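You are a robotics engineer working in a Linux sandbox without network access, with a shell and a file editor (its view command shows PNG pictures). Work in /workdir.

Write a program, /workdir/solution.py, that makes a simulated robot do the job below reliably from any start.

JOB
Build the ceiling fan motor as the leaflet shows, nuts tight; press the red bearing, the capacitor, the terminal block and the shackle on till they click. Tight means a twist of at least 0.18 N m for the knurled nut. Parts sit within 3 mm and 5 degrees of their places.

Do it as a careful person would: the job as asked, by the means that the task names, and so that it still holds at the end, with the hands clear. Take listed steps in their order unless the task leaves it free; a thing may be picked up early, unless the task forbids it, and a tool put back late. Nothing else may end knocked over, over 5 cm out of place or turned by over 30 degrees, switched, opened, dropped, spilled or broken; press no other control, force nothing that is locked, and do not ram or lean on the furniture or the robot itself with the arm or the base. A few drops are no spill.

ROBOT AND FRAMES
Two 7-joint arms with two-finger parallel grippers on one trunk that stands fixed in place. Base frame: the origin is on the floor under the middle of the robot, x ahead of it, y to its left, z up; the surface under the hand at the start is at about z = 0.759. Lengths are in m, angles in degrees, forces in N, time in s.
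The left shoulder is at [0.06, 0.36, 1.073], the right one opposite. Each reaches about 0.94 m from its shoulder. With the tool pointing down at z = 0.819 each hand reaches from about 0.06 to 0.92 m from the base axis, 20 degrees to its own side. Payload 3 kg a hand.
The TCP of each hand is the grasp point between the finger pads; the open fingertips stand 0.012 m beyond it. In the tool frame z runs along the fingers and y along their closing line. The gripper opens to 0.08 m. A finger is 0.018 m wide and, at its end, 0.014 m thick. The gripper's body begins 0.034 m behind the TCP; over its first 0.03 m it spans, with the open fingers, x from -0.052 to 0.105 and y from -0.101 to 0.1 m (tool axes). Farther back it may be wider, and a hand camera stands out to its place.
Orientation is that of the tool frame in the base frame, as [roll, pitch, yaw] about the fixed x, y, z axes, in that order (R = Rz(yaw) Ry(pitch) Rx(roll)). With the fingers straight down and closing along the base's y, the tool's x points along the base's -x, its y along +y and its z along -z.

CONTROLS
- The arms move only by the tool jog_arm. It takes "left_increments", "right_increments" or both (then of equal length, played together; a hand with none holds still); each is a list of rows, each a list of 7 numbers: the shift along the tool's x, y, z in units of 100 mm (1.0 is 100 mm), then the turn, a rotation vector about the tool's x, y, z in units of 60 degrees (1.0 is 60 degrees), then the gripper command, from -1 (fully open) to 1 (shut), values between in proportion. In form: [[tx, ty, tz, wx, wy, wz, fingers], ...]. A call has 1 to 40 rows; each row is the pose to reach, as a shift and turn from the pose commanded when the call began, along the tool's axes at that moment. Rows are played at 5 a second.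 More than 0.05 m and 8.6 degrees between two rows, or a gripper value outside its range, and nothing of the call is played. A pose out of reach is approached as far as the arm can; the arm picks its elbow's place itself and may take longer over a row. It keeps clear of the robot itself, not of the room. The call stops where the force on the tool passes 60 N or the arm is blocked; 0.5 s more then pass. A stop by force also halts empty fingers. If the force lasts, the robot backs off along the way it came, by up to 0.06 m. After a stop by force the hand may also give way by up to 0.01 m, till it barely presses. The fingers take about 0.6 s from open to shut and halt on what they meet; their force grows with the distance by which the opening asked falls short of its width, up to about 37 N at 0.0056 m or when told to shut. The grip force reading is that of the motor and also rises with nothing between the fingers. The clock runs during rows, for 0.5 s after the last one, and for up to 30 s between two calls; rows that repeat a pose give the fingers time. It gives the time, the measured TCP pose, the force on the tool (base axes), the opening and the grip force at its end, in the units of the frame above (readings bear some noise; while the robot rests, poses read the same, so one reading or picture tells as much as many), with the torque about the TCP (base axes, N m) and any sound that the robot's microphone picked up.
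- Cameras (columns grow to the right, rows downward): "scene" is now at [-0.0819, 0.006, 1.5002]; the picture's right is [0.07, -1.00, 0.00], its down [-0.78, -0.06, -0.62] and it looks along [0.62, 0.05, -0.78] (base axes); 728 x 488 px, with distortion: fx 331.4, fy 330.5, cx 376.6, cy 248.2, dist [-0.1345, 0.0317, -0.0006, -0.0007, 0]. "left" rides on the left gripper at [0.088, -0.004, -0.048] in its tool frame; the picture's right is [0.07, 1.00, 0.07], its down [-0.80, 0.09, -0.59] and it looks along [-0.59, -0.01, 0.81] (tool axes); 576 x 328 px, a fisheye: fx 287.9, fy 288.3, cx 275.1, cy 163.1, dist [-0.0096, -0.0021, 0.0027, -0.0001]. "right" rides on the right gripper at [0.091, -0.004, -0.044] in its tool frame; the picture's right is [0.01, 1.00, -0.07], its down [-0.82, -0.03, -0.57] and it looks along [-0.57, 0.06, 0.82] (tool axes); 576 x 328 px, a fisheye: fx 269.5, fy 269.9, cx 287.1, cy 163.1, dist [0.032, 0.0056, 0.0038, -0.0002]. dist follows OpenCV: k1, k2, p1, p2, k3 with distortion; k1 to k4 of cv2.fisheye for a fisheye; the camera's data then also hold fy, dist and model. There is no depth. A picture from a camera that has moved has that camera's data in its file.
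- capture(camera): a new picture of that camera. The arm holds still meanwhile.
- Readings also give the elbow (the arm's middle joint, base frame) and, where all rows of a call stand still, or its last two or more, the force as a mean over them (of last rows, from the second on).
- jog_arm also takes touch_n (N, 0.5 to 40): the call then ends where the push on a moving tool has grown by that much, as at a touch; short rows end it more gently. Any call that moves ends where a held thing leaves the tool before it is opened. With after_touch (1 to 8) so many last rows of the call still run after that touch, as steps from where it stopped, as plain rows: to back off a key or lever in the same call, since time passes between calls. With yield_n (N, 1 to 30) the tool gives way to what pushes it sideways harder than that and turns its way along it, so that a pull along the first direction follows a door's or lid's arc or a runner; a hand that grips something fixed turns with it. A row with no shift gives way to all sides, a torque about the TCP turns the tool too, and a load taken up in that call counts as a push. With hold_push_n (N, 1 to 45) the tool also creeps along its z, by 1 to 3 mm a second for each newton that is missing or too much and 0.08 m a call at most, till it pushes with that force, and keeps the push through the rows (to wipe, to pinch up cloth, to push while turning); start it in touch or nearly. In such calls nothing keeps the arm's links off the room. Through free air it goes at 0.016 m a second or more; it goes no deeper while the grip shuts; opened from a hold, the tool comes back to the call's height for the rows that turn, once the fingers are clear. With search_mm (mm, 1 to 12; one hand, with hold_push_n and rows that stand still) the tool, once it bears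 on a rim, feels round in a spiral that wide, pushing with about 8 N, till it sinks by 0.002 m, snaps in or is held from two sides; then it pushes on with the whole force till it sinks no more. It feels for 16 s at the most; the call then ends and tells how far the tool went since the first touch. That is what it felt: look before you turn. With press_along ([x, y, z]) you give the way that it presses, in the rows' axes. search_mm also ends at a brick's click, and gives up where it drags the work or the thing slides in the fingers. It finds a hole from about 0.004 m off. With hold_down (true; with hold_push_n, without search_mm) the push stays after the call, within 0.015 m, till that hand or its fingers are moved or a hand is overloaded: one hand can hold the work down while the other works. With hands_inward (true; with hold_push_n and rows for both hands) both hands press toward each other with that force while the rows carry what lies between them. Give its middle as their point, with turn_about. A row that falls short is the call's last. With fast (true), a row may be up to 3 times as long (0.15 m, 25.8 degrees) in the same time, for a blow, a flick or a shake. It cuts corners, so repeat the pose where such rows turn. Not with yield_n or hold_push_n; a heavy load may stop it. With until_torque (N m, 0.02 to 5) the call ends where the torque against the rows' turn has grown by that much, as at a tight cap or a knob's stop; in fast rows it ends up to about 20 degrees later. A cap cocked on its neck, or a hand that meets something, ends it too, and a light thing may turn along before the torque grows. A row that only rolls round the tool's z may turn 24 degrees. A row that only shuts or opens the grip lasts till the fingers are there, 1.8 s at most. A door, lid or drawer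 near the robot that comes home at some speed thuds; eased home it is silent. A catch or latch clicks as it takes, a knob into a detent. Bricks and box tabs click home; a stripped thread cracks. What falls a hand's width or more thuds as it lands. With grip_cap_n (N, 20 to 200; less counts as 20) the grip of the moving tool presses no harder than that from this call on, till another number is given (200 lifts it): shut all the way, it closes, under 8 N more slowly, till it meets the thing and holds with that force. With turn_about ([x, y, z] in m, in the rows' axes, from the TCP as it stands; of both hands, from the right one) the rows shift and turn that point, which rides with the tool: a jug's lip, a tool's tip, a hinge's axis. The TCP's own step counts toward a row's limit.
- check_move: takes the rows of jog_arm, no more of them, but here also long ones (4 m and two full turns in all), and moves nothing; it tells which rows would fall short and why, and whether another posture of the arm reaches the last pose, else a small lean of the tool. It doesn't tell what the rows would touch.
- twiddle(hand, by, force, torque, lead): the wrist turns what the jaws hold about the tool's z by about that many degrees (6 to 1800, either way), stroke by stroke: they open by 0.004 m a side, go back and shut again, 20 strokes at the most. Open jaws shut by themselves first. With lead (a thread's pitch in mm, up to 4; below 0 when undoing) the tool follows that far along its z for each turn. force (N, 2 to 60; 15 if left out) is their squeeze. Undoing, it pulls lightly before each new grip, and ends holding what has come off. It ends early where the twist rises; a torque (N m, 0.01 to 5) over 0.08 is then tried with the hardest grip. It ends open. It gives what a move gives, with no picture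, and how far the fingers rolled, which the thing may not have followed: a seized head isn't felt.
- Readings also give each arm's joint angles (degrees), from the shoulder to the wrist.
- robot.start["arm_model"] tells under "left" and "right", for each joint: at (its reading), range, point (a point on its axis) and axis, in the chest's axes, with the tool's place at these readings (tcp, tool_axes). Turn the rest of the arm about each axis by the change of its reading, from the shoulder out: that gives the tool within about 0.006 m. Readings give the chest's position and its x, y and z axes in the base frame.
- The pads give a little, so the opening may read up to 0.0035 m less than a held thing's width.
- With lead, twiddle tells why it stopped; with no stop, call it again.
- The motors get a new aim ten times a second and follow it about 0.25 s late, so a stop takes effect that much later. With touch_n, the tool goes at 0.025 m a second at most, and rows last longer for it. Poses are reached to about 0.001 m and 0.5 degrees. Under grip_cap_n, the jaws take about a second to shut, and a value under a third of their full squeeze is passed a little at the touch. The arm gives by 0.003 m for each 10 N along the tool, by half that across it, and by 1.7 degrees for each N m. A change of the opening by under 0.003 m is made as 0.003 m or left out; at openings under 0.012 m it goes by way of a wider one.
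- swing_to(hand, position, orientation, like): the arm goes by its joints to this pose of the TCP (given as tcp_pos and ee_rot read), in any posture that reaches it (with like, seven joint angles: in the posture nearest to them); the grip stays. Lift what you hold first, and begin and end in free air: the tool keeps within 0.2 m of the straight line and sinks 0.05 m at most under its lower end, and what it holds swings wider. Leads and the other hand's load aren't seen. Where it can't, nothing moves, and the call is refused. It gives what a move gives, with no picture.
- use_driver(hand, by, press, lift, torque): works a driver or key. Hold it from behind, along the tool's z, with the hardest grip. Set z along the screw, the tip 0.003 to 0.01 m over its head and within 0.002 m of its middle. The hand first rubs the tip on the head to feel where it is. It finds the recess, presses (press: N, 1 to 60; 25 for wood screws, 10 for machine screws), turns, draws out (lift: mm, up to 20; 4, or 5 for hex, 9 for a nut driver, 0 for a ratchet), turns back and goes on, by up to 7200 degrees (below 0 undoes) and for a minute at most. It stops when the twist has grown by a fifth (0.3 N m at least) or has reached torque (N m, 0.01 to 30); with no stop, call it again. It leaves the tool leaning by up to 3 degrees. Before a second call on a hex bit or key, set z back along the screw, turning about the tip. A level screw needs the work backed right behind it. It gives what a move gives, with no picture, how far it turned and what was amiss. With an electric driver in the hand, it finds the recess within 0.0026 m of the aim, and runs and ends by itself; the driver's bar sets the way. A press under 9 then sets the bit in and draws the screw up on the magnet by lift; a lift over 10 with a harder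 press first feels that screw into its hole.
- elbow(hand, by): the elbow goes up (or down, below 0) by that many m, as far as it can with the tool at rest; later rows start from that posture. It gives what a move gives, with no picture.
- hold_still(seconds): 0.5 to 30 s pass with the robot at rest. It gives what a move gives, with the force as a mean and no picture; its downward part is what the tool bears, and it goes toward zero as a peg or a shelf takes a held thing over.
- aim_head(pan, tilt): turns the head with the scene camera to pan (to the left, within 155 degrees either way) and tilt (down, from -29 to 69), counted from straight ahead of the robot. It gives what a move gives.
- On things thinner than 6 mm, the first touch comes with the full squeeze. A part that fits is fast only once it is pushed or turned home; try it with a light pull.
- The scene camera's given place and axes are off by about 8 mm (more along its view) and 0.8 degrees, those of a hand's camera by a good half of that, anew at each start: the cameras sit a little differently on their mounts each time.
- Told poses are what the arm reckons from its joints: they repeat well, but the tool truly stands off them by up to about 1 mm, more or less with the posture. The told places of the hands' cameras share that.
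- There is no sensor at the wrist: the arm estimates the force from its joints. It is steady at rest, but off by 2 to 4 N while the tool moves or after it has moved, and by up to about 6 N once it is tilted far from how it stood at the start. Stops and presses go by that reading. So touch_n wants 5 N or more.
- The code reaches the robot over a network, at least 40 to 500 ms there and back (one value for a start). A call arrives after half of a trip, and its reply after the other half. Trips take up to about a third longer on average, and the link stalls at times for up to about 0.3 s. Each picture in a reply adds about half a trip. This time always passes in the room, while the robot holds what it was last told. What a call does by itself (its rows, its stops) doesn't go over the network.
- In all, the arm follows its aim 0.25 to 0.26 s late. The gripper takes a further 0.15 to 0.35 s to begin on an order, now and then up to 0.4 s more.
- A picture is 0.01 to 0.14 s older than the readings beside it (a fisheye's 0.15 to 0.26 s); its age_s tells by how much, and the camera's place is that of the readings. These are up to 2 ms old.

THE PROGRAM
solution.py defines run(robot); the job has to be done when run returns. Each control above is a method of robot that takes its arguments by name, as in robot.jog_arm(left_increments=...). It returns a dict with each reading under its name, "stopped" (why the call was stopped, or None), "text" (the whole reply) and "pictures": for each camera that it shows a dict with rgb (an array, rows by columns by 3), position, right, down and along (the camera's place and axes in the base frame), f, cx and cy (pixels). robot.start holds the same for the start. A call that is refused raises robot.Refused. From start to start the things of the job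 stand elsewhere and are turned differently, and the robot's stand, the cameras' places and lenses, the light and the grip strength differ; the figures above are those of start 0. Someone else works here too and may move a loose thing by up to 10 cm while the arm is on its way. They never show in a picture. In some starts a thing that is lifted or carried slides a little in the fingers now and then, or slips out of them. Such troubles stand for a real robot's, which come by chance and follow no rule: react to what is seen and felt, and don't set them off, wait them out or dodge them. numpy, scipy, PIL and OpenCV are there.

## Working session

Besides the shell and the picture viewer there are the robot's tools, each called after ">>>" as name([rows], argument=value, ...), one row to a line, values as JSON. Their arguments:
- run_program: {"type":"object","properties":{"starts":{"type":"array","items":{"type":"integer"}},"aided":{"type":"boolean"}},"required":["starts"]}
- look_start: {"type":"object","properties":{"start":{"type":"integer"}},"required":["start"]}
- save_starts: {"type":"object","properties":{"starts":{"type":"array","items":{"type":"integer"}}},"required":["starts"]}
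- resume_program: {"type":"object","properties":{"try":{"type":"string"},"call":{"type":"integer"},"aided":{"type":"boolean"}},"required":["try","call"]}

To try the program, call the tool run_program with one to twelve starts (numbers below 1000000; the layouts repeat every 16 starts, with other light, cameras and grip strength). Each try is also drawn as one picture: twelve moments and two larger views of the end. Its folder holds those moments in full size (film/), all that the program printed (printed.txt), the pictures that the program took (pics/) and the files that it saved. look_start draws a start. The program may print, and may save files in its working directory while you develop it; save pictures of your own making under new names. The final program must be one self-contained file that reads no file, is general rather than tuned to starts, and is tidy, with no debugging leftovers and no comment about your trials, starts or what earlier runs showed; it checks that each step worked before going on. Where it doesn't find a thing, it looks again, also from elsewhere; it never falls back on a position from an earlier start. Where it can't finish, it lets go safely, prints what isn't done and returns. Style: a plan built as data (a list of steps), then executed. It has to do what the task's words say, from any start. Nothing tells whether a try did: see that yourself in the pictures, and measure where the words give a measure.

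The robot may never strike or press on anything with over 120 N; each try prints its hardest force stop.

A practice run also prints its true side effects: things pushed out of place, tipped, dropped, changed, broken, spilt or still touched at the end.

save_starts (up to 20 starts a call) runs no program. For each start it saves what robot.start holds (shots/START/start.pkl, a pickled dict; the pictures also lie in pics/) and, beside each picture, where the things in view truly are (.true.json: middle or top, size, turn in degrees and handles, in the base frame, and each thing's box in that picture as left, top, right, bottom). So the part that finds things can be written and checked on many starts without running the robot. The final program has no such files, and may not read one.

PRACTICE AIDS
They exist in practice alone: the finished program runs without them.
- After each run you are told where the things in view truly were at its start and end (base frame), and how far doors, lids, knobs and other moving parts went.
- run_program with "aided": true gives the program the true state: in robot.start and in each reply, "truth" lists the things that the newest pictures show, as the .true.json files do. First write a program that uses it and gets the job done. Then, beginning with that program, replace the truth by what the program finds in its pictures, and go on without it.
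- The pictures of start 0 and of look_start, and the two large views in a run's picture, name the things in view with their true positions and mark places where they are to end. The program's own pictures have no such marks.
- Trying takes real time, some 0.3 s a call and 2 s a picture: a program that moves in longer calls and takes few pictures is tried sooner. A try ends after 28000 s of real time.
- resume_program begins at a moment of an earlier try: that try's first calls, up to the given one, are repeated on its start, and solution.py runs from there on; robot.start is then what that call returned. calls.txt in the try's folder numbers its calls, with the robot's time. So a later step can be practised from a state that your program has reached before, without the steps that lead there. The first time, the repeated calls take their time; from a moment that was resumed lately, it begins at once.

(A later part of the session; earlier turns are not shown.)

```bash
cd /workdir && cat src/e_arm.py src/f_bench.py
```

```text
# ------------------------------------------------------------------------- arms

DOWN = np.diag([-1.0, 1.0, -1.0])  # fingers down, the camera on the robot's side
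WIDEST = 80 * MM
FINGERTIP = 12 * MM  # beyond the TCP
HALF_PAD = 9 * MM
HAND = [box((-18, 18), (-100, 100), (-40, -32.5)), box((-22, 26), (-103, 103), (-110, -40)),
        box((-54, -22), (-19, 19), (-83, -42)), tube(52, -270, -108)]


class Kinematics:
    """Forward and inverse kinematics of one arm, with its elbow kept upright."""
    FOLDED = 0.228  # the wrist stays this far from the plumb line of the shoulder

    def __init__(self, model, chest):
        self.rest = np.array(model["at"])
        self.limits = np.array(model["range"])
        self.points = chest.apply(model["point"])
        self.axes = unit(np.array(model["axis"]) @ chest.rot.T)
        self.tool = chest @ Pose(model["tcp"], Rotation.from_matrix(np.transpose(model["tool_axes"])).as_matrix())
        self.shoulder = self.points[0]

    def forward(self, angles):
        """The tool's pose, and a point and the direction of each joint's axis."""
        moved, points, axes = Pose(), [], []
        for point, axis, change in zip(self.points, self.axes, angles - self.rest):
            points.append(moved.apply(point))
            axes.append(moved.rot @ axis)
            rot = turn(axis, change)
            moved = moved @ Pose(point - rot @ point, rot)
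        return moved @ self.tool, np.array(points), np.array(axes)

    def sweep(self, first, last):
        """The tool's poses on the way from one set of joint angles to another."""
        count = int(np.abs((last - first) * (4, 4, 4, 4, 2, 2, 1)).max() / 4) + 3
        return [self.forward(angles)[0] for angles in np.linspace(first, last, count)]

    def guess(self, goal):
        """Joint angles with the arm toward a pose and the tool turned as in it."""
        sense = np.sign(self.axes[0, 2])  # the two arms mirror each other
        angles = np.array([sense * heading(goal.pos - 0.2 * goal.axis - self.shoulder), 0, 0, 125, 0, 55, 0])
        axes = self.forward(angles)[2]
        angles[4] = turn_vector(turn_onto(axes[5], unit(np.cross(sense * axes[4], goal.axis)))) @ axes[4]
        angles[5] = angle_between(sense * axes[4], goal.axis)
        tool, _, axes = self.forward(angles)
        angles[6] = turn_vector(goal.rot @ tool.rot.T) @ axes[6]
        return angles

    def solve(self, goal, margin=10):
        """Joint angles for a tool pose, or None where it cannot be reached with ease."""
        angles, free = self.guess(goal), [0, 1, 3, 4, 5, 6]
        for _ in range(30):
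            tool, points, axes = self.forward(angles)
            error = np.r_[goal.pos - tool.pos, 0.2 * cv2.Rodrigues(goal.rot @ tool.rot.T)[0].ravel()]
            if np.linalg.norm(error) < 0.3 * MM:
                angles[6] = self.limits[6].mean() + wrap(angles[6] - self.limits[6].mean())
                room = np.delete(np.minimum(angles - self.limits[:, 0], self.limits[:, 1] - angles), 3)
                unfolded = np.linalg.norm((points[4] - self.shoulder)[:2]) - self.FOLDED
                easy = min(*room, angles[3] - 40, angles[5] - 5, unfolded / MM + 8) > margin
                return angles if easy else None
            jacobian = np.c_[np.cross(axes, tool.pos - points), 0.2 * axes][free].T
            step = np.degrees(np.linalg.solve(jacobian.T @ jacobian + 1e-5 * np.eye(6), jacobian.T @ error))
            angles[free] += step * min(1, 20 / np.abs(step).max())
        return None


class Arm:
    """One arm with its gripper and hand camera."""

    def __init__(self, robot, side):
        start = robot.start
        self.robot, self.side, self.rows_name = robot, side, f"{side}_increments"
        self.inward = 1 if side == "right" else -1
        chest = Pose(start["chest position"], np.transpose(start["chest axes"]))
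        self.kinematics = Kinematics(start["arm_model"][side], chest)
        self.mount_error, self.tints, self.heard = Pose(), [], ""
        self._read(start)
        self.aim, self.opening = self.pose, WIDEST
        self.told_mount = self.pose.inverse() @ self.look().told
        camera = box((-14, 14), (-14, 14), (-31, -3)).moved(self.told_mount)
        self.body = np.vstack([solid.surface(6 * MM) for solid in (*HAND, camera)])

    def _read(self, reply):
        def reading(name):
            return np.array(reply[f"{self.side}_{name}"], float)

        self.pose = Pose(reading("tcp_pos"), Rotation.from_euler("xyz", reading("ee_rot"), degrees=True).as_matrix())
        self.force, self.torque = reading("force"), reading("wrist_torque")
        self.gap, self.angles, self.elbow = float(reading("finger_gap")), reading("joint angles"), reading("elbow")
        self.stopped = reply["stopped"]
        self.heard += " ".join(line for line in reply["text"].splitlines() if "heard" in line)
        self.reply = reply  # DEV
        log_reply(self)  # DEV

    @property
    def mount(self):
        """The camera's pose in the tool frame."""
        return self.told_mount @ self.mount_error

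    def outline(self, gap):
        """Points all over the hand at an opening, in the tool frame."""
        return np.vstack([finger_points(gap), self.body])

    def strain(self, tool):
        """A cost that grows as a tool pose departs from the arm's easiest."""
        out = tool.pos - self.kinematics.shoulder
        easiest = Pose(rot=turn(Z, heading(out) + 20 * self.inward) @ DOWN)
        return (tool.offset(easiest)[1] / 70) ** 2 + 40 * max(0.0, np.linalg.norm(out[:2]) - 0.5)

    def look(self):
        data = self.robot.capture(camera=self.side)["pictures"][self.side]
        picture = Picture(data, self.mount_error, self.pose, self.gap)
        if self.gap > 0.9 * WIDEST or not self.tints:
            self.tints.append(picture.finger_tint)
        picture.white = np.median(self.tints, axis=0)
        log_picture(self, picture, data)  # DEV
        return picture

    def _rows(self, poses):
        """As many of the poses as one call takes, as its rows."""
        grip, rows = float(np.clip(1 - 2 * self.opening / WIDEST, -1, 1)), []
        for pose in poses[:40]:
            step = self.aim.inverse() @ pose
            swing = turn_vector(step.rot)
            if np.linalg.norm(swing) > 170:
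                break
            rows.append(np.r_[step.pos * 10, swing / 60, grip].round(3).tolist())
        return rows

    def can_follow(self, poses):
        reply = self.robot.check_move(**{self.rows_name: self._rows(poses[::-1][::len(poses) // 20 + 1][::-1])})
        if "short" in reply["text"]: log("check_move", reply["text"])  # DEV
        return "short" not in reply["text"]

    def follow(self, poses, **options):
        """Plays poses as rows; tells whether all were played."""
        while poses:
            rows = self._rows(poses)
            self._read(self.robot.jog_arm(**{self.rows_name: rows}, **options))
            last, poses = np.array(rows[-1]), poses[len(rows):]
            self.aim = self.aim @ Pose(last[:3] / 10, turn(last[3:6], 60))
            if self.stopped or not self.aim.near(self.pose, 22 * MM, 4):
                self.aim = self.pose.shifted(-0.3 * MM * self.force[2] * Z * (self.force[2] > 5))
                return False
        return True

    def move(self, goal, stride=40 * MM, **options):
        """Goes straight to a pose."""
        return self.follow(line(self.aim, goal, stride) + [goal], **options)

    def settle(self, goal, within=0.35 * MM):
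        """Goes to a pose in free air; since the arm ends a little differently each time, until it is that close."""
        self.move(goal, 10 * MM)
        for side in spokes(7)[3 * np.arange(7) % 7]:
            miss = self.pose.pos - goal.pos
            if np.linalg.norm(miss * (1, 1, 0.4)) < within:
                break
            self.aim = self.aim.shifted(0.5 * miss)
            self.follow([goal.shifted(1.5 * MM * side)] * 2 + [goal])

    def grip(self, opening):
        self.opening = opening
        self.follow([self.aim] * 2)

    def swing(self, goal, angles):
        """Goes to a pose by the joints, into the posture of those angles; tells whether it could."""
        euler = Rotation.from_matrix(goal.rot).as_euler("xyz", degrees=True)
        try:
            self._read(self.robot.swing_to(hand=self.side, position=goal.pos.tolist(),
                                           orientation=euler.tolist(), like=angles.tolist()))
        except self.robot.Refused:
            log("NOTE", "swing refused", sys.exc_info()[1])  # DEV
            return False
        self.aim = self.pose
        if np.abs(self.angles - angles)[[1, 3, 4, 5, 6]].max() > 8 or not self.pose.near(goal, 2 * MM, 1): log("NOTE", "swing off", (self.angles - angles) * MM, self.pose.offset(goal))  # DEV
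        if self.stopped:
            raise Trouble(f"the {self.side} arm was stopped ({self.stopped})")
        return True


@lru_cache(maxsize=64)
def finger_points(gap):
    return np.vstack([solid.surface(3 * MM) for solid in finger_solids(gap)])


def line(start, goal, stride, swing=7.5):
    """Evenly spaced poses from just after start to goal."""
    shift, spin = goal.pos - start.pos, turn_vector(goal.rot @ start.rot.T)
    count = int(max(1, np.ceil(np.linalg.norm(shift) / stride), np.ceil(np.linalg.norm(spin) / swing)))
    return [start.shifted(shift * k / count).turned(turn(spin, k / count)) for k in range(1, count + 1)]


def paced(path, stride):
    """Rows along a chain of poses, about a stride apart, that begin and end gently."""
    fine = [pose for a, b in zip(path, path[1:]) for pose in line(a, b, stride / 8, 1.0)]
    rows = [path[0]]
    for k, (pose, following) in enumerate(zip(fine, fine[1:])):
        share = min(1.0, 0.3 + min(k, len(fine) - k) / 20)
        if not rows[-1].near(following, share * stride, share * 8):
            rows.append(pose)
    return rows[1:] + [path[-1]] * 2


# ------------------------------------------------------------------------- the bench

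# The bench and what is fixed to it: x range, y range and top, in millimetres of the bench frame.
TABLE, BOARD, RAISED = -51, -42, -34
FURNITURE = {
    "right board": ((-125, 210), (-465, -120), BOARD),
    "left board": ((-130, 125), (115, 460), BOARD),
    "stand": ((-100, 100), (-100, 100), BOARD),
    "machine bed": ((135, 600), (-35, 700), 0),
    "spare stator": ((150, 600), (-35, 130), 25),
    "winding head": ((230, 600), (200, 450), 220),
    "machine": ((340, 600), (-110, 700), 250),
    "leaflet": ((280, 600), (-540, -110), 220),
}
WALL = -601
BENCH_TOP = ((-166, 270), (-600, 600))

# The parts to be fitted, the easiest to tell apart first.
KIT = [COVER, ROTOR, CARRIER, STATOR, BLUE_BEARING, RED_BEARING, BLOCK, CAPACITOR, *4 * [NUT], COLLAR, SHACKLE,
       SPACER, *4 * [WASHER]]


@dataclass(eq=False)
class Part:
    """A thing on the bench. Its pose is None while it is lost or in a hand.

    seat: once it is fitted, where it belongs in the housing's frame.
    """
    shape: Shape
    pose: Pose = None
    seat: Pose = None
    last_seen: np.ndarray = None

    @property
    def middle(self):
        return self.pose.apply(self.shape.middle)

    def lose(self, where):
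        self.pose, self.last_seen = None, where


class Relief:
    """The heights of the bench and of some parts on it, on a millimetre grid."""
    CORNER, SIZE = np.array([-500, -800]), np.array([1100, 1600])

    def __init__(self, frame, parts, floor=TABLE):
        self.frame = frame
        self.heights = np.full(self.SIZE, floor, np.float32)
        self.taken = np.zeros(self.SIZE, np.uint8)
        for xs, ys, top in FURNITURE.values():
            self.heights[slice(*xs - self.CORNER[0]), slice(*ys - self.CORNER[1])] = max(top, floor)
        for part in parts:
            cells, z = self.cells(part.pose.apply(part.shape.fine_skin))
            np.maximum.at(self.heights.ravel(), cells, np.float32(z))
            self.taken.flat[cells] = part.shape in (HOUSING, *KIT)
        self._grown = {}

    def cells(self, points):
        """Flat grid indices and heights of base-frame points."""
        local = self.frame.local(points) / MM
        index = np.clip(np.rint(local[..., :2]).astype(int) - self.CORNER, 0, self.SIZE - 1)
        return index[..., 0] * self.SIZE[1] + index[..., 1], local[..., 2]

    def depth(self, points, margin=1):
        """How far each point lies under the tallest thing within margin millimetres of it."""
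        if margin not in self._grown:
            ticks = np.arange(-margin, margin + 1)
            self._grown[margin] = cv2.dilate(self.heights, np.uint8(np.hypot(ticks, ticks[:, None]) < margin + 0.5))
        cells, z = self.cells(points)
        return (self._grown[margin].ravel()[cells] - z) * MM

    def covered(self, points):
        """Which points lie over a part."""
        taken = cv2.morphologyEx(self.taken, cv2.MORPH_CLOSE, cv2.getStructuringElement(cv2.MORPH_ELLIPSE, (17, 17)))
        return taken.ravel()[self.cells(points)[0]] > 0

    def vacant(self, points):
        """Which points lie over the bare bench, clear of every part."""
        return ~self.covered(points) & (self.heights.ravel()[self.cells(points)[0]] < RAISED + 2)


@lru_cache(maxsize=2)
def joined(seated):
    """One shape for several shapes at their seats, and another for those of their solids that are off the axis."""
    solids = [solid.moved(seat) for shape, seat in seated for solid in shape.solids]
    return Shape("motor", solids), Shape("studs", [s for s in solids if np.linalg.norm(s.pose.pos[:2]) > 50 * MM])


class Bench:
    """What is known of the bench and of the things on it."""

    def __init__(self, frame):
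        self.frame = frame
        self.housing = Part(HOUSING, frame, seat=Pose())
        self.parts = [self.housing] + [Part(shape) for shape in KIT]
        self.floors = frame.pos[2] + np.array([TABLE, BOARD, RAISED]) * MM

    def known(self, without=None):
        return [part for part in self.parts if part.pose and part is not without]

    def lost(self, without=None):
        return [part for part in self.parts if not part.pose and part is not without]

    def fitted(self, shape=None):
        return [part for part in self.parts if part.seat and shape in (None, part.shape)]

    def relief(self, without=None):
        return Relief(self.frame, self.known(without))

    def airspace(self, without=None):
        """The relief, raised everywhere to the height of the tallest lost part."""
        floor = max([TABLE] + [BOARD + part.shape.height / MM for part in self.lost(without)])
        return Relief(self.frame, self.known(without), floor)

    def wall_gap(self, points):
        return self.frame.local(points)[..., 1].min(-1) - WALL * MM

    def blockers(self, point, without=None):
        """The solids of the parts round a point."""
        near = [p for p in self.known(without) if np.linalg.norm(p.middle - point) < p.shape.radius + 70 * MM]
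        return [solid.moved(part.pose) for part in near for solid in part.shape.body]

    def has_room(self, shape, pose):
        """Whether a part could be there: over the bench, and not inside another part."""
        middle, skin = pose.apply(shape.middle), pose.apply(thinned(shape.skin, 200))
        inside = np.any([solid.distance(skin) < -0.7 * MM for solid in self.blockers(middle)], axis=0)
        over = all(low < value < high for value, (low, high) in zip(self.frame.local(middle) / MM, BENCH_TOP))
        twin = any(part.shape is shape and np.linalg.norm(part.middle - middle) < 8 * MM for part in self.known())
        return over and not twin and inside.mean() < 0.04

    def search(self, pictures, on_parts=False):
        """Looks in some pictures for the lost parts, on the bare bench or on top of other parts."""
        (x0, x1), (y0, y1) = BENCH_TOP
        cells = self.frame.apply(grid(np.arange(x0, x1, 2), np.arange(y0, y1, 2), [BOARD - 2])[:, :, 0] * MM)
        for shape in dict.fromkeys(part.shape for part in self.lost()):
            lost, relief = [part for part in self.lost() if part.shape is shape], self.relief()
            region = Relief.covered if on_parts else Relief.vacant
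            if on_parts:
                cells[..., 2] += relief.depth(cells, 3)
            spots = likely_spots(shape, pictures, cells, len(lost) + 4 + 4 * on_parts, region(relief, cells))
            finds = [recognise(shape, spot, pictures, spot[2] + np.array([-8, -4, 0, 4]) * MM if on_parts else self.floors,
                               self.blockers(spot)) for spot in spots]
            FINDS[shape.name] = finds  # DEV
            for score, pose in sorted(finds, key=lambda find: -find[0]):
                fits_in = self.has_room(shape, pose) and region(relief, pose.apply(shape.middle))
                if lost and score > shape.least and fits_in:
                    lost.pop().pose = pose
                    relief = self.relief()
                    log("found", shape.name, pose.apply(shape.middle), "tilt", pose.tilt, [round(float(f[0]), 2) for f in finds])  # DEV

    def add_props(self):
        """Notes the sticks and the stand under the parts that still lie on theirs."""
        for part in self.known():
            raised = part.shape is STATOR or part.pose.pos[2] > self.floors[1:].mean()
            if part.shape in PROPS and raised and part.pose.tilt < 10:
                self.parts.append(Part(PROPS[part.shape], Pose(part.pose.pos, self.frame.rot)))

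    def take_stock(self, pictures):
        """Counts those loose parts as lost whose places the pictures show to be empty."""
        ticks = np.arange(-4, 5) * MM
        for part in self.known():
            if part.seat or part.shape not in KIT:
                continue
            skin, blockers = part.pose.apply(thinned(part.shape.skin, 60)), self.blockers(part.middle, part)
            witnesses = [p for p in pictures
                         if np.linalg.norm(p.pose.pos - part.middle) < 0.3 and p.sees(skin, blockers).mean() > 0.85]
            scores = [match(part.shape, part.pose, [p], lattice(ticks, ticks, [0]), blockers).max() for p in witnesses]
            if scores and max(scores) < 0.6 * part.shape.least:
                log("missing", part.shape.name, scores)  # DEV
                part.lose(part.middle)

    def track_motor(self, pictures, guide=HOUSING, reach=0):
        """Follows the housing, which stands loose, and then the fitted part that guides the next one.

        reach: how much farther than usual to look for it, in millimetres.
        """
        rigid = [part for part in self.fitted() if part.shape.radius > 60 * MM or part.shape in (WASHER, NUT)]
        (motor, studs), before = joined(tuple((part.shape, part.seat) for part in rigid)), self.housing.pose
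        hiding = [solid.moved(part.pose) for part in self.known() for solid in part.shape.body
                  if part not in rigid and np.linalg.norm(part.middle - before.pos) < 0.13]
        wide, near = np.arange(-reach, reach + 1, 24) * MM, np.arange(-12, 13) * MM
        score, pose = best_match(motor, [before.shifted(shift) for shift in lattice(wide, wide, [0])], pictures,
                                 lattice(near, near, [0]), hiding)
        if score < HOUSING.least:
            log("motor not seen", score)  # DEV
            return False
        pose = fit(motor, pose, pictures, SLIDE[:2], COARSE, hiding)
        yaws, bulk = np.arange(-6, 6.1, 0.5), [*hiding, *(s.moved(pose) for s in motor.body if s not in studs.solids)]
        scores = [match(studs, pose.turned(turn(Z, yaw)), pictures, blockers=bulk)[0] - 0.01 * abs(yaw) for yaw in yaws]
        change = fit(motor, pose.turned(turn(Z, yaws[np.argmax(scores)])), pictures, SLIDE, FINE, hiding) @ before.inverse()
        for part in self.fitted():
            part.pose = change @ part.pose
        log("motor", score, max(scores), self.housing.pose.pos, self.housing.pose.yaw)  # DEV
        for part in self.fitted(guide) if guide is not HOUSING else ():
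            before = part.pose  # DEV
            part.pose = fit(guide, part.pose, pictures, SLIDE, FINE, self.blockers(part.middle, part))
            log("  guide", guide.name, part.pose.pos - before.pos, part.pose.yaw - before.yaw)  # DEV
        return True

    def free_spot(self, part):
        """A point on a board with much room round it, not far from a part."""
        relief = self.relief(without=part)
        room = cv2.distanceTransform(np.uint8(relief.heights == BOARD), cv2.DIST_L2, 3)[::5, ::5] * MM
        spots = self.frame.apply((grid(*map(np.arange, room.shape), [0])[:, :, 0] * 5 + (*Relief.CORNER, BOARD)) * MM)
        merit = (np.minimum(room, part.shape.radius + 50 * MM) - 0.05 * np.linalg.norm(spots - part.middle, axis=2)
                 - 0.2 * np.abs(spots[..., 0] - 0.5) - (room < part.shape.radius / 2))
        return spots.reshape(-1, 3)[merit.argmax()]
```

```bash
cd /workdir && cat src/g_grasp.py src/h_shop.py
```

```text
# ------------------------------------------------------------------------- grasps

@dataclass
class Grasp:
    """A way to hold a part: the tool's pose in the part's frame, and the width between the pads.

    grounded: whether the fingertips have to be set down on what the part lies on.
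    """
    tool: Pose
    width: float
    cost: float
    grounded: bool = False


def pinches(width, low, pitches, best=0, rolls=(0,), yaws=(0,), depth=9, off_axis=0.0, cost=0):
    """Grasps across a part's axis, in millimetres. The pads reach down to low and past the axis by depth."""
    grasps = []
    for yaw, pitch, roll in itertools.product(yaws, pitches, rolls):
        rot = turn(Z, yaw) @ turn(X, roll) @ turn(Y, pitch) @ DOWN
        pinch = np.array([0, off_axis, low + depth * abs(rot[2, 2])]) * MM + HALF_PAD * abs(rot[2, 0]) * Z
        tool = Pose(pinch - rot[:, 2] * (FINGERTIP - depth * MM), rot)
        grasps.append(Grasp(tool, width * MM, cost + 0.15 * abs(pitch - best) + 1.5 * abs(roll), grounded=0 < low < 1))
    return grasps


SLIGHT, STEEP = (0, 15, -15, 30, -30), (0, 15, -15, 30, -30, 45, -45, 60, -60, 75, -75, 90, -90)
GRASPS = {
    RED_BEARING: pinches(35, 4.5, STEEP[:7], depth=4),
    ROTOR: pinches(11.5, 1.5, SLIGHT[:3], yaws=(0, 180), off_axis=70.25),
    STATOR: pinches(14, 95, SLIGHT),
    SPACER: pinches(23, 2.5, STEEP[:7]),
    BLUE_BEARING: pinches(35, 2, STEEP[:7]),
    COVER: pinches(46, 21.5, (*SLIGHT, 45), best=45, yaws=range(0, 90, 15)),
    WASHER: (pinches(18, -6.3, (0,), depth=7.3) + pinches(18, -4.5, (0,), rolls=(4, -4), depth=5.5)
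             + pinches(18, -3, SLIGHT[:3], rolls=(0, 4, -4, 8, -8), depth=4, cost=10)
             + pinches(18, 0.8, (0,), depth=1, cost=40)),
    NUT: pinches(25, 10.5, STEEP, depth=7),
    COLLAR: pinches(32, 4, STEEP[:7], depth=7),
    CARRIER: pinches(26.6, 7, SLIGHT, yaws=(0, 180), depth=7) + pinches(26.6, 12, SLIGHT, yaws=(90, 270), depth=5, cost=8),
    BLOCK: pinches(31.4, 7.5, STEEP, depth=5) + pinches(17.6, 7.5, STEEP, yaws=(90,), depth=5, cost=2),
    CAPACITOR: pinches(27, 26, STEEP, depth=6),
    SHACKLE: pinches(29, 33, STEEP, yaws=(90,), depth=5) + pinches(25, 33, STEEP, depth=5, cost=4),
}

# Clearance round the hand in millimetres, the room beside each pad, and the cost of working that close.
CLOSENESS = ((6, 8.5 * MM, 0), (3, 5.5 * MM, 5), (1, 3.5 * MM, 20))


def makeshift_grasps(bench, part):
    """Ways to pinch a part however it lies, with the fingertips as low as its surroundings let them go."""
    cleared, grasps = bench.relief(without=part), []
    skin = part.pose.apply(thinned(part.shape.fine_skin, 2000))
    lengthwise = heading(part.pose.rot[:, 0 if abs(part.pose.rot[2, 0]) < 0.3 and part.shape.period else 2])
    for yaw, pitch, aside in itertools.product(range(0, 360, 15), SLIGHT, (0, -5, 5)):
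        rot = turn(Z, lengthwise + yaw) @ turn(Y, pitch) @ DOWN
        across = (skin - part.middle) @ rot[:, 1]
        width = round(np.ptp(across), 3)
        tool = Pose(part.middle + rot @ (aside * MM, (across.min() + across.max()) / 2, -4 * MM), rot)
        fingers = np.vstack([finger_points(width), finger_points(width + 12 * MM)])
        lack = max(0.0, cleared.depth(tool.apply(fingers)).max() + 0.5 * MM)
        tool = tool.shifted(lack * Z)
        between = tool.local(skin)
        between = between[(np.abs(between[:, 0]) < HALF_PAD) & (np.abs(between[:, 2] - 3 * MM) < HALF_PAD)]
        ends = [between[side * between[:, 1] > 0.47 * width] for side in (-1, 1)]
        if width < WIDEST - 18 * MM and all(map(len, ends)):
            skew = angle_between(ends[1].mean(0) - ends[0].mean(0), Y)
            cost = 0.5 * skew + 0.1 * abs(pitch) + 0.5 * abs(aside) + lack / MM
            grasps += [Grasp(part.pose.inverse() @ tool, width, cost, grounded=lack > 4 * MM)] * int(skew < 15)
    return grasps


@dataclass
class Transfer:
    """How a part gets to a goal.

    spin: the part's end pose in the goal's frame.
    rise: how far above the goal the hand has to let go.
    """
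    arm: Arm
    grasp: Grasp
    opening: float
    goal: Pose
    spin: Pose
    rise: float


def within_reach(bench, arm, tool):
    """Whether the arm gets there on its own side of the robot, with its elbow clear of the wall."""
    angles = arm.kinematics.solve(tool) if tool.pos[1] * arm.inward < 0.27 else None
    if angles is None:
        return False
    shoulder, _, _, elbow, wrist, *_ = (bench.wall_gap(point[None]) for point in arm.kinematics.forward(angles)[1])
    return elbow > min(0.13, shoulder - 0.02) and wrist > 0.09


def plan_transfer(bench, arms, part, goals, drop, shunned, makeshift=False):
    """The easiest way to take a part and let it go at most drop above one of the goals, or None.

    shunned: tool poses at which taking it has not worked.
    makeshift: whether any pinch will do, since the part only has to be moved out of a tight spot.
    """
    grasps, spins = (makeshift_grasps(bench, part), [Pose()]) if makeshift else (GRASPS[part.shape], part.shape.spins)
    crowded, cleared = bench.relief(), bench.relief(without=part)

    def for_taking(arm, grasp, tool):
        if tool.axis[2] < -0.3 and cleared.depth(tool.apply(finger_points(grasp.width))).max() < 0:
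            for margin, slack, cost in CLOSENESS:
                hand = tool.apply(arm.outline(grasp.width + 2 * slack))
                if crowded.depth(hand, margin).max() < 0 and bench.wall_gap(hand) > 2 * margin * MM:
                    repeats = sum(tool.near(other, 30 * MM, 25) for other in shunned)
                    yield cost + arm.strain(tool) + 0.03 * (180 - tool.tilt) + 6 * repeats, grasp.width + 2 * slack
                    return

    def for_leaving(arm, grasp, tool):
        hand = tool.apply(arm.outline(grasp.width + 7 * MM))
        for margin, _, cost in CLOSENESS:
            rise = max(0.0, cleared.depth(hand, margin).max())
            if rise <= drop:
                yield cost + arm.strain(tool) + 2 * rise / drop, rise
                return

    options = []
    for arm, grasp in itertools.product(arms, grasps):
        grips = [(spin, spin @ grasp.tool) for spin in spins]
        takes = [(*take, spin, part.pose @ grip) for spin, grip in grips for take in for_taking(arm, grasp, part.pose @ grip)]
        leaves = [(*leave, goal, spin, goal @ grip) for goal in goals if takes for spin, grip in grips
                  for leave in for_leaving(arm, grasp, goal @ grip)]
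        for (take_cost, opening, first, start), (leave_cost, rise, goal, second, end) in itertools.product(takes, leaves):
            cost = grasp.cost + take_cost + leave_cost + start.offset(end)[1] * (0.3 if part.shape is STATOR else 0.02)
            options.append((cost, start, end, arm, grasp, opening, goal, first, second, rise))
    reaches = lru_cache(maxsize=None)(within_reach)
    for cost, start, end, arm, grasp, opening, goal, first, second, rise in sorted(options, key=lambda option: option[0]):
        if reaches(bench, arm, start) and reaches(bench, arm, end) and reaches(bench, arm, end.shifted(0.1 * Z)):
            log("plan", part.shape.name, arm.side, "cost", cost, "pitch", 180 - grasp.tool.tilt, "open", opening / MM, "yaws", start.yaw - 180, end.yaw - 180, "tilts", 180 - start.tilt, 180 - end.tilt, "rise", rise / MM)  # DEV
            return Transfer(arm, replace(grasp, tool=first @ grasp.tool), opening, goal, second @ first.inverse(), rise)
    return None


# ------------------------------------------------------------------------- moving and looking

# Views of the housing for calibrating a camera: yaw toward the other arm, tilt and distance.
CALIBRATION_VIEWS = ((0, 0, 0.30), (0, 30, 0.22), (-55, 0, 0.19), (0, 0, 0.17),
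                     (60, 25, 0.21), (110, 0, 0.18), (170, 0, 0.20), (120, 25, 0.26))
# Points of the bench frame to look at for a view of the whole bench, and to wait at.
SURVEY_POINTS = ((-0.06, -0.03), (-0.06, -0.18), (0.1, -0.2), (0.1, -0.35), (-0.06, -0.33), (-0.06, -0.48), (0.1, -0.5),
                 (-0.06, 0.5), (0.04, 0.43), (-0.06, 0.36), (-0.06, 0.22), (0.05, 0.22), (0.05, 0.1), (-0.06, 0.08))
PARKING = {"right": (0.1, -0.38, 0.2), "left": (0.06, 0.46, 0.2)}


class Workshop:
    """The two arms at the bench. One arm works at a time while the other waits aside."""

    def __init__(self, robot):
        self.robot = robot
        self.arms = [Arm(robot, "right"), Arm(robot, "left")]
        self.bench = Bench(Pose((0.5, 0.0, 0.81)))  # straight ahead, until the housing has been seen
        self.working = None
        self.motor_seen_by = None

    def arm_for(self, point):
        return self.arms[int(self.bench.frame.local(point)[1] > 0.02)]

    def engage(self, arm):
        """Makes an arm the working one, and parks the other."""
        if self.working not in (None, arm):
            self.park(self.working)
        self.working = arm

    def park(self, arm):
        self.travel(arm, Pose(self.bench.frame.apply(PARKING[arm.side]), DOWN))

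    def travel(self, arm, goal, opening=WIDEST, hold=None):
        """Moves a hand to a pose anywhere over the bench: briskly if it is empty, else low and gently."""
        self.engage(arm)
        airspace = self.bench.airspace(without=hold and hold.part)
        if hold:
            arm.aim = arm.pose
            points = np.vstack([arm.outline(hold.grasp.width), hold.pose.apply(hold.part.shape.skin)])
        else:
            points = np.vstack([arm.body, *map(finger_points, np.linspace(arm.gap, opening, 3).round(3))])
            lack = airspace.depth(arm.pose.apply(points), 4).max() + 4 * MM
            if lack > 0:
                arm.move(arm.aim.shifted(lack * Z), 15 * MM)
            arm.opening = opening
        for way in (self.glide, self.swing) if hold else (self.swing, self.glide):
            path = way(arm, goal, points, airspace)
            if path:
                if not arm.follow(paced(path, 22 * MM if hold else 45 * MM)):
                    raise Trouble(f"the {arm.side} arm did not get through ({arm.stopped})")
                return
        raise Trouble(f"there is no way for the {arm.side} arm")

    def glide(self, arm, goal, points, airspace):
        """A path to goal that carries the points just over everything in the way, or None."""
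        first, last = (arm.kinematics.solve(pose, margin=-10) for pose in (arm.aim, goal))
        if last is None:
            return None
        path = [arm.aim, *arm.kinematics.sweep(arm.angles if first is None else first, last)[1:-1], goal]
        for k, pose in enumerate(path):
            wanted = min(4 * k, 4 * (len(path) - 1 - k), 20) * MM
            path[k] = pose.shifted(max(0.0, wanted - self.bench.wall_gap(pose.apply(points))) * self.bench.frame.rot[:, 1])
        heights = np.array([pose.pos[2] + airspace.depth(pose.apply(points), 12).max() + 12 * MM for pose in path])
        heights = np.maximum(heights, min(arm.aim.pos[2], goal.pos[2]))
        heights[[0, -1]] = np.maximum(heights[[0, -1]], (arm.aim.pos[2], goal.pos[2]))
        heights = grey_dilation(heights, structure=-10 * MM * np.maximum(np.abs(np.arange(-25, 26)) - 1, 0), mode="nearest")
        heights = np.minimum(np.maximum.accumulate(heights), np.maximum.accumulate(heights[::-1])[::-1])
        path = [arm.aim, *(pose.at_height(z) for pose, z in zip(path, heights)), goal]
        return path if arm.can_follow(path[1:]) else None

    def swing(self, arm, goal, points, airspace):
        """Rises as far as needed and swings over goal by the joints; gives the path from there, or None."""
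        over = goal
        for _ in range(4):
            angles = arm.kinematics.solve(over, margin=0)
            if angles is None:
                break
            sweep = arm.kinematics.sweep(arm.angles, angles)
            swept = np.array([pose.apply(points) for pose in sweep])
            if self.bench.wall_gap(swept).min() < 15 * MM:
                break
            lacks = airspace.depth(swept, 12).max(1) + 14 * MM
            if lacks.max() < 0:
                return arm.swing(over, angles) and [arm.aim, goal]
            lower_end = min(arm.aim.pos[2], over.pos[2])
            height = max(max(pose.pos[2], lower_end) + lack for pose, lack in zip(sweep, lacks) if lack >= 0) + 8 * MM
            over = goal.at_height(max(over.pos[2], height))
            if arm.aim.pos[2] < height and not arm.follow(paced([arm.aim, arm.aim.at_height(height)], 35 * MM)):
                break
        return None

    def view_pose(self, arm, point, yaw, tilt, distance):
        """The tool's pose at which its camera looks straight at a point."""
        rot = self.bench.frame.rot @ turn(Z, yaw) @ turn(Y, tilt) @ DOWN
        return Pose(point - rot @ arm.mount.apply(distance * Z), rot)

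    def views(self, arm, point, distance, count=2, subject=None):
        """Pictures of a point from different sides, from which nothing stands before it."""
        bench, pictures, choices = self.bench, [], []
        airspace, others = bench.airspace(), bench.relief(without=subject)
        for yaw, tilt, extra in itertools.product(range(-180, 180, 20), (0, 15, 30), (0, 0.03, 0.07, 0.12)):
            tool = self.view_pose(arm, point, yaw, tilt, distance + extra)
            hand, sight = tool.apply(arm.outline(WIDEST)), np.linspace(point, (tool @ arm.mount).pos, 60)[6:]
            if airspace.depth(hand, 12).max() < -15 * MM and bench.wall_gap(hand) > 25 * MM:
                hidden = others.depth(sight, 6).max() > 0
                choices.append((arm.strain(tool) + 150 * extra + 8 * hidden + 0.03 * abs(tilt - 15 * (count == 1)), tool))
        while len(pictures) < count:
            choices.sort(key=lambda choice: choice[0] + 0.01 * choice[1].offset(arm.aim)[1])
            fresh = (tool for _, tool in choices
                     if all(angle_between((tool @ arm.mount).axis, p.pose.axis) > 35 for p in pictures))
            tool = next((tool for tool in fresh if within_reach(bench, arm, tool)), None)
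            if tool is None:
                raise Trouble("there is no free view")
            self.travel(arm, tool)
            pictures.append(arm.look())
        return pictures

    def find_housing(self, pictures, floors):
        """The housing's pose in some pictures, or None."""
        cells = grid(np.arange(0.25, 0.8, 3 * MM), np.arange(-0.3, 0.3, 3 * MM), [np.mean(floors)])[:, :, 0]
        finds = [recognise(HOUSING, spot, pictures, floors) for spot in likely_spots(HOUSING, pictures, cells, 2)]
        score, pose = max(finds, key=lambda find: find[0], default=(0, None))
        log("housing", score)  # DEV
        if score < HOUSING.least:
            return None
        pose = steady(HOUSING, pose, pictures)
        return Pose(pose.pos, turn(Z, wrap(pose.yaw, 90)))

    def get_bearings(self):
        """Finds the housing, which sets the bench frame, and calibrates both cameras over it."""
        right, left = self.arms
        self.park(right)
        for aside in (0.0, 0.12, -0.12):
            self.travel(left, self.view_pose(left, self.bench.frame.pos + aside * Y, 0, 10, 0.3))
            frame = self.find_housing([left.look()], self.bench.frame.pos[2] + np.array([-40, -30, -20]) * MM)
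            if frame:
                frame = Pose(frame.pos)
                break
        for arm in (left, right):
            if not frame:
                raise Trouble("the lower housing is not to be seen")
            self.bench, pictures = Bench(frame), []
            for yaw, tilt, distance in CALIBRATION_VIEWS:
                tool = self.view_pose(arm, frame.pos, yaw * arm.inward, tilt, distance)
                if within_reach(self.bench, arm, tool):
                    self.travel(arm, tool)
                    pictures.append(arm.look())
            arm.mount_error = find_mount_error(pictures)
            for picture in pictures:
                picture.pose = picture.told @ arm.mount_error
            frame = self.find_housing(pictures, frame.pos[2] + np.arange(-46, -13, 4) * MM)
        if not frame:
            raise Trouble("the lower housing is not to be seen")
        self.bench = Bench(frame)

    def survey(self):
        """Pictures of the whole bench."""
        points = self.bench.frame.apply([(*point, BOARD * MM) for point in SURVEY_POINTS])
        return [self.views(self.arm_for(point), point, 0.26, count=1)[0] for point in points]

    def seek(self, part):
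        """Looks for a lost part: where it was last, all over the bench, then on top of other parts."""
        pictures = []
        if part.last_seen is not None:
            below = np.array([*part.last_seen[:2], self.bench.floors[2]])
            pictures = self.views(self.arm_for(below), below, 0.24, count=3)
            self.bench.take_stock(pictures)
            self.bench.search(pictures)
        if not part.pose:
            pictures += self.survey()
            self.bench.take_stock(pictures)
            self.bench.search(pictures)
        if not part.pose:
            self.bench.search(pictures, on_parts=True)
        if not part.pose:
            raise Trouble(f"the {part.shape.name} is not to be seen")

    def examine(self, part):
        """Gets the exact pose of a loose part from close pictures, and gives these."""
        for _ in range(3):
            if not part.pose:
                self.seek(part)
            shape, blockers = part.shape, self.bench.blockers(part.middle, part)
            pictures = self.views(self.arm_for(part.middle), part.middle, 0.12 + 0.8 * shape.radius, subject=part)
            score, pose = reconsider(shape, part.pose, pictures, self.bench.floors, blockers)
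            log("examine", shape.name, score, pose.apply(shape.middle), "tilt", pose.tilt, "yaw", pose.yaw, "change", pose.apply(shape.middle) - part.middle)  # DEV
            if score > shape.least:
                part.pose = pose
                self.bench.take_stock(pictures)
            else:
                part.lose(part.middle)
            self.bench.search(pictures)
            if part.pose is pose:
                return pictures
        raise Trouble(f"the {part.shape.name} is not where it seemed to be")

    def watch_motor(self, arm, point, guide=HOUSING):
        """Follows the motor in close pictures of a point of its frame; steps back to find it if it has been moved."""
        bench = self.bench
        if not bench.track_motor(self.views(arm, bench.housing.pose.apply(point), 0.16), guide):
            bench.track_motor(self.views(arm, bench.housing.pose.pos, 0.28), reach=120)
            if not bench.track_motor(self.views(arm, bench.housing.pose.apply(point), 0.2), guide):
                raise Trouble("the motor is not to be seen")
        self.motor_seen_by = arm
```

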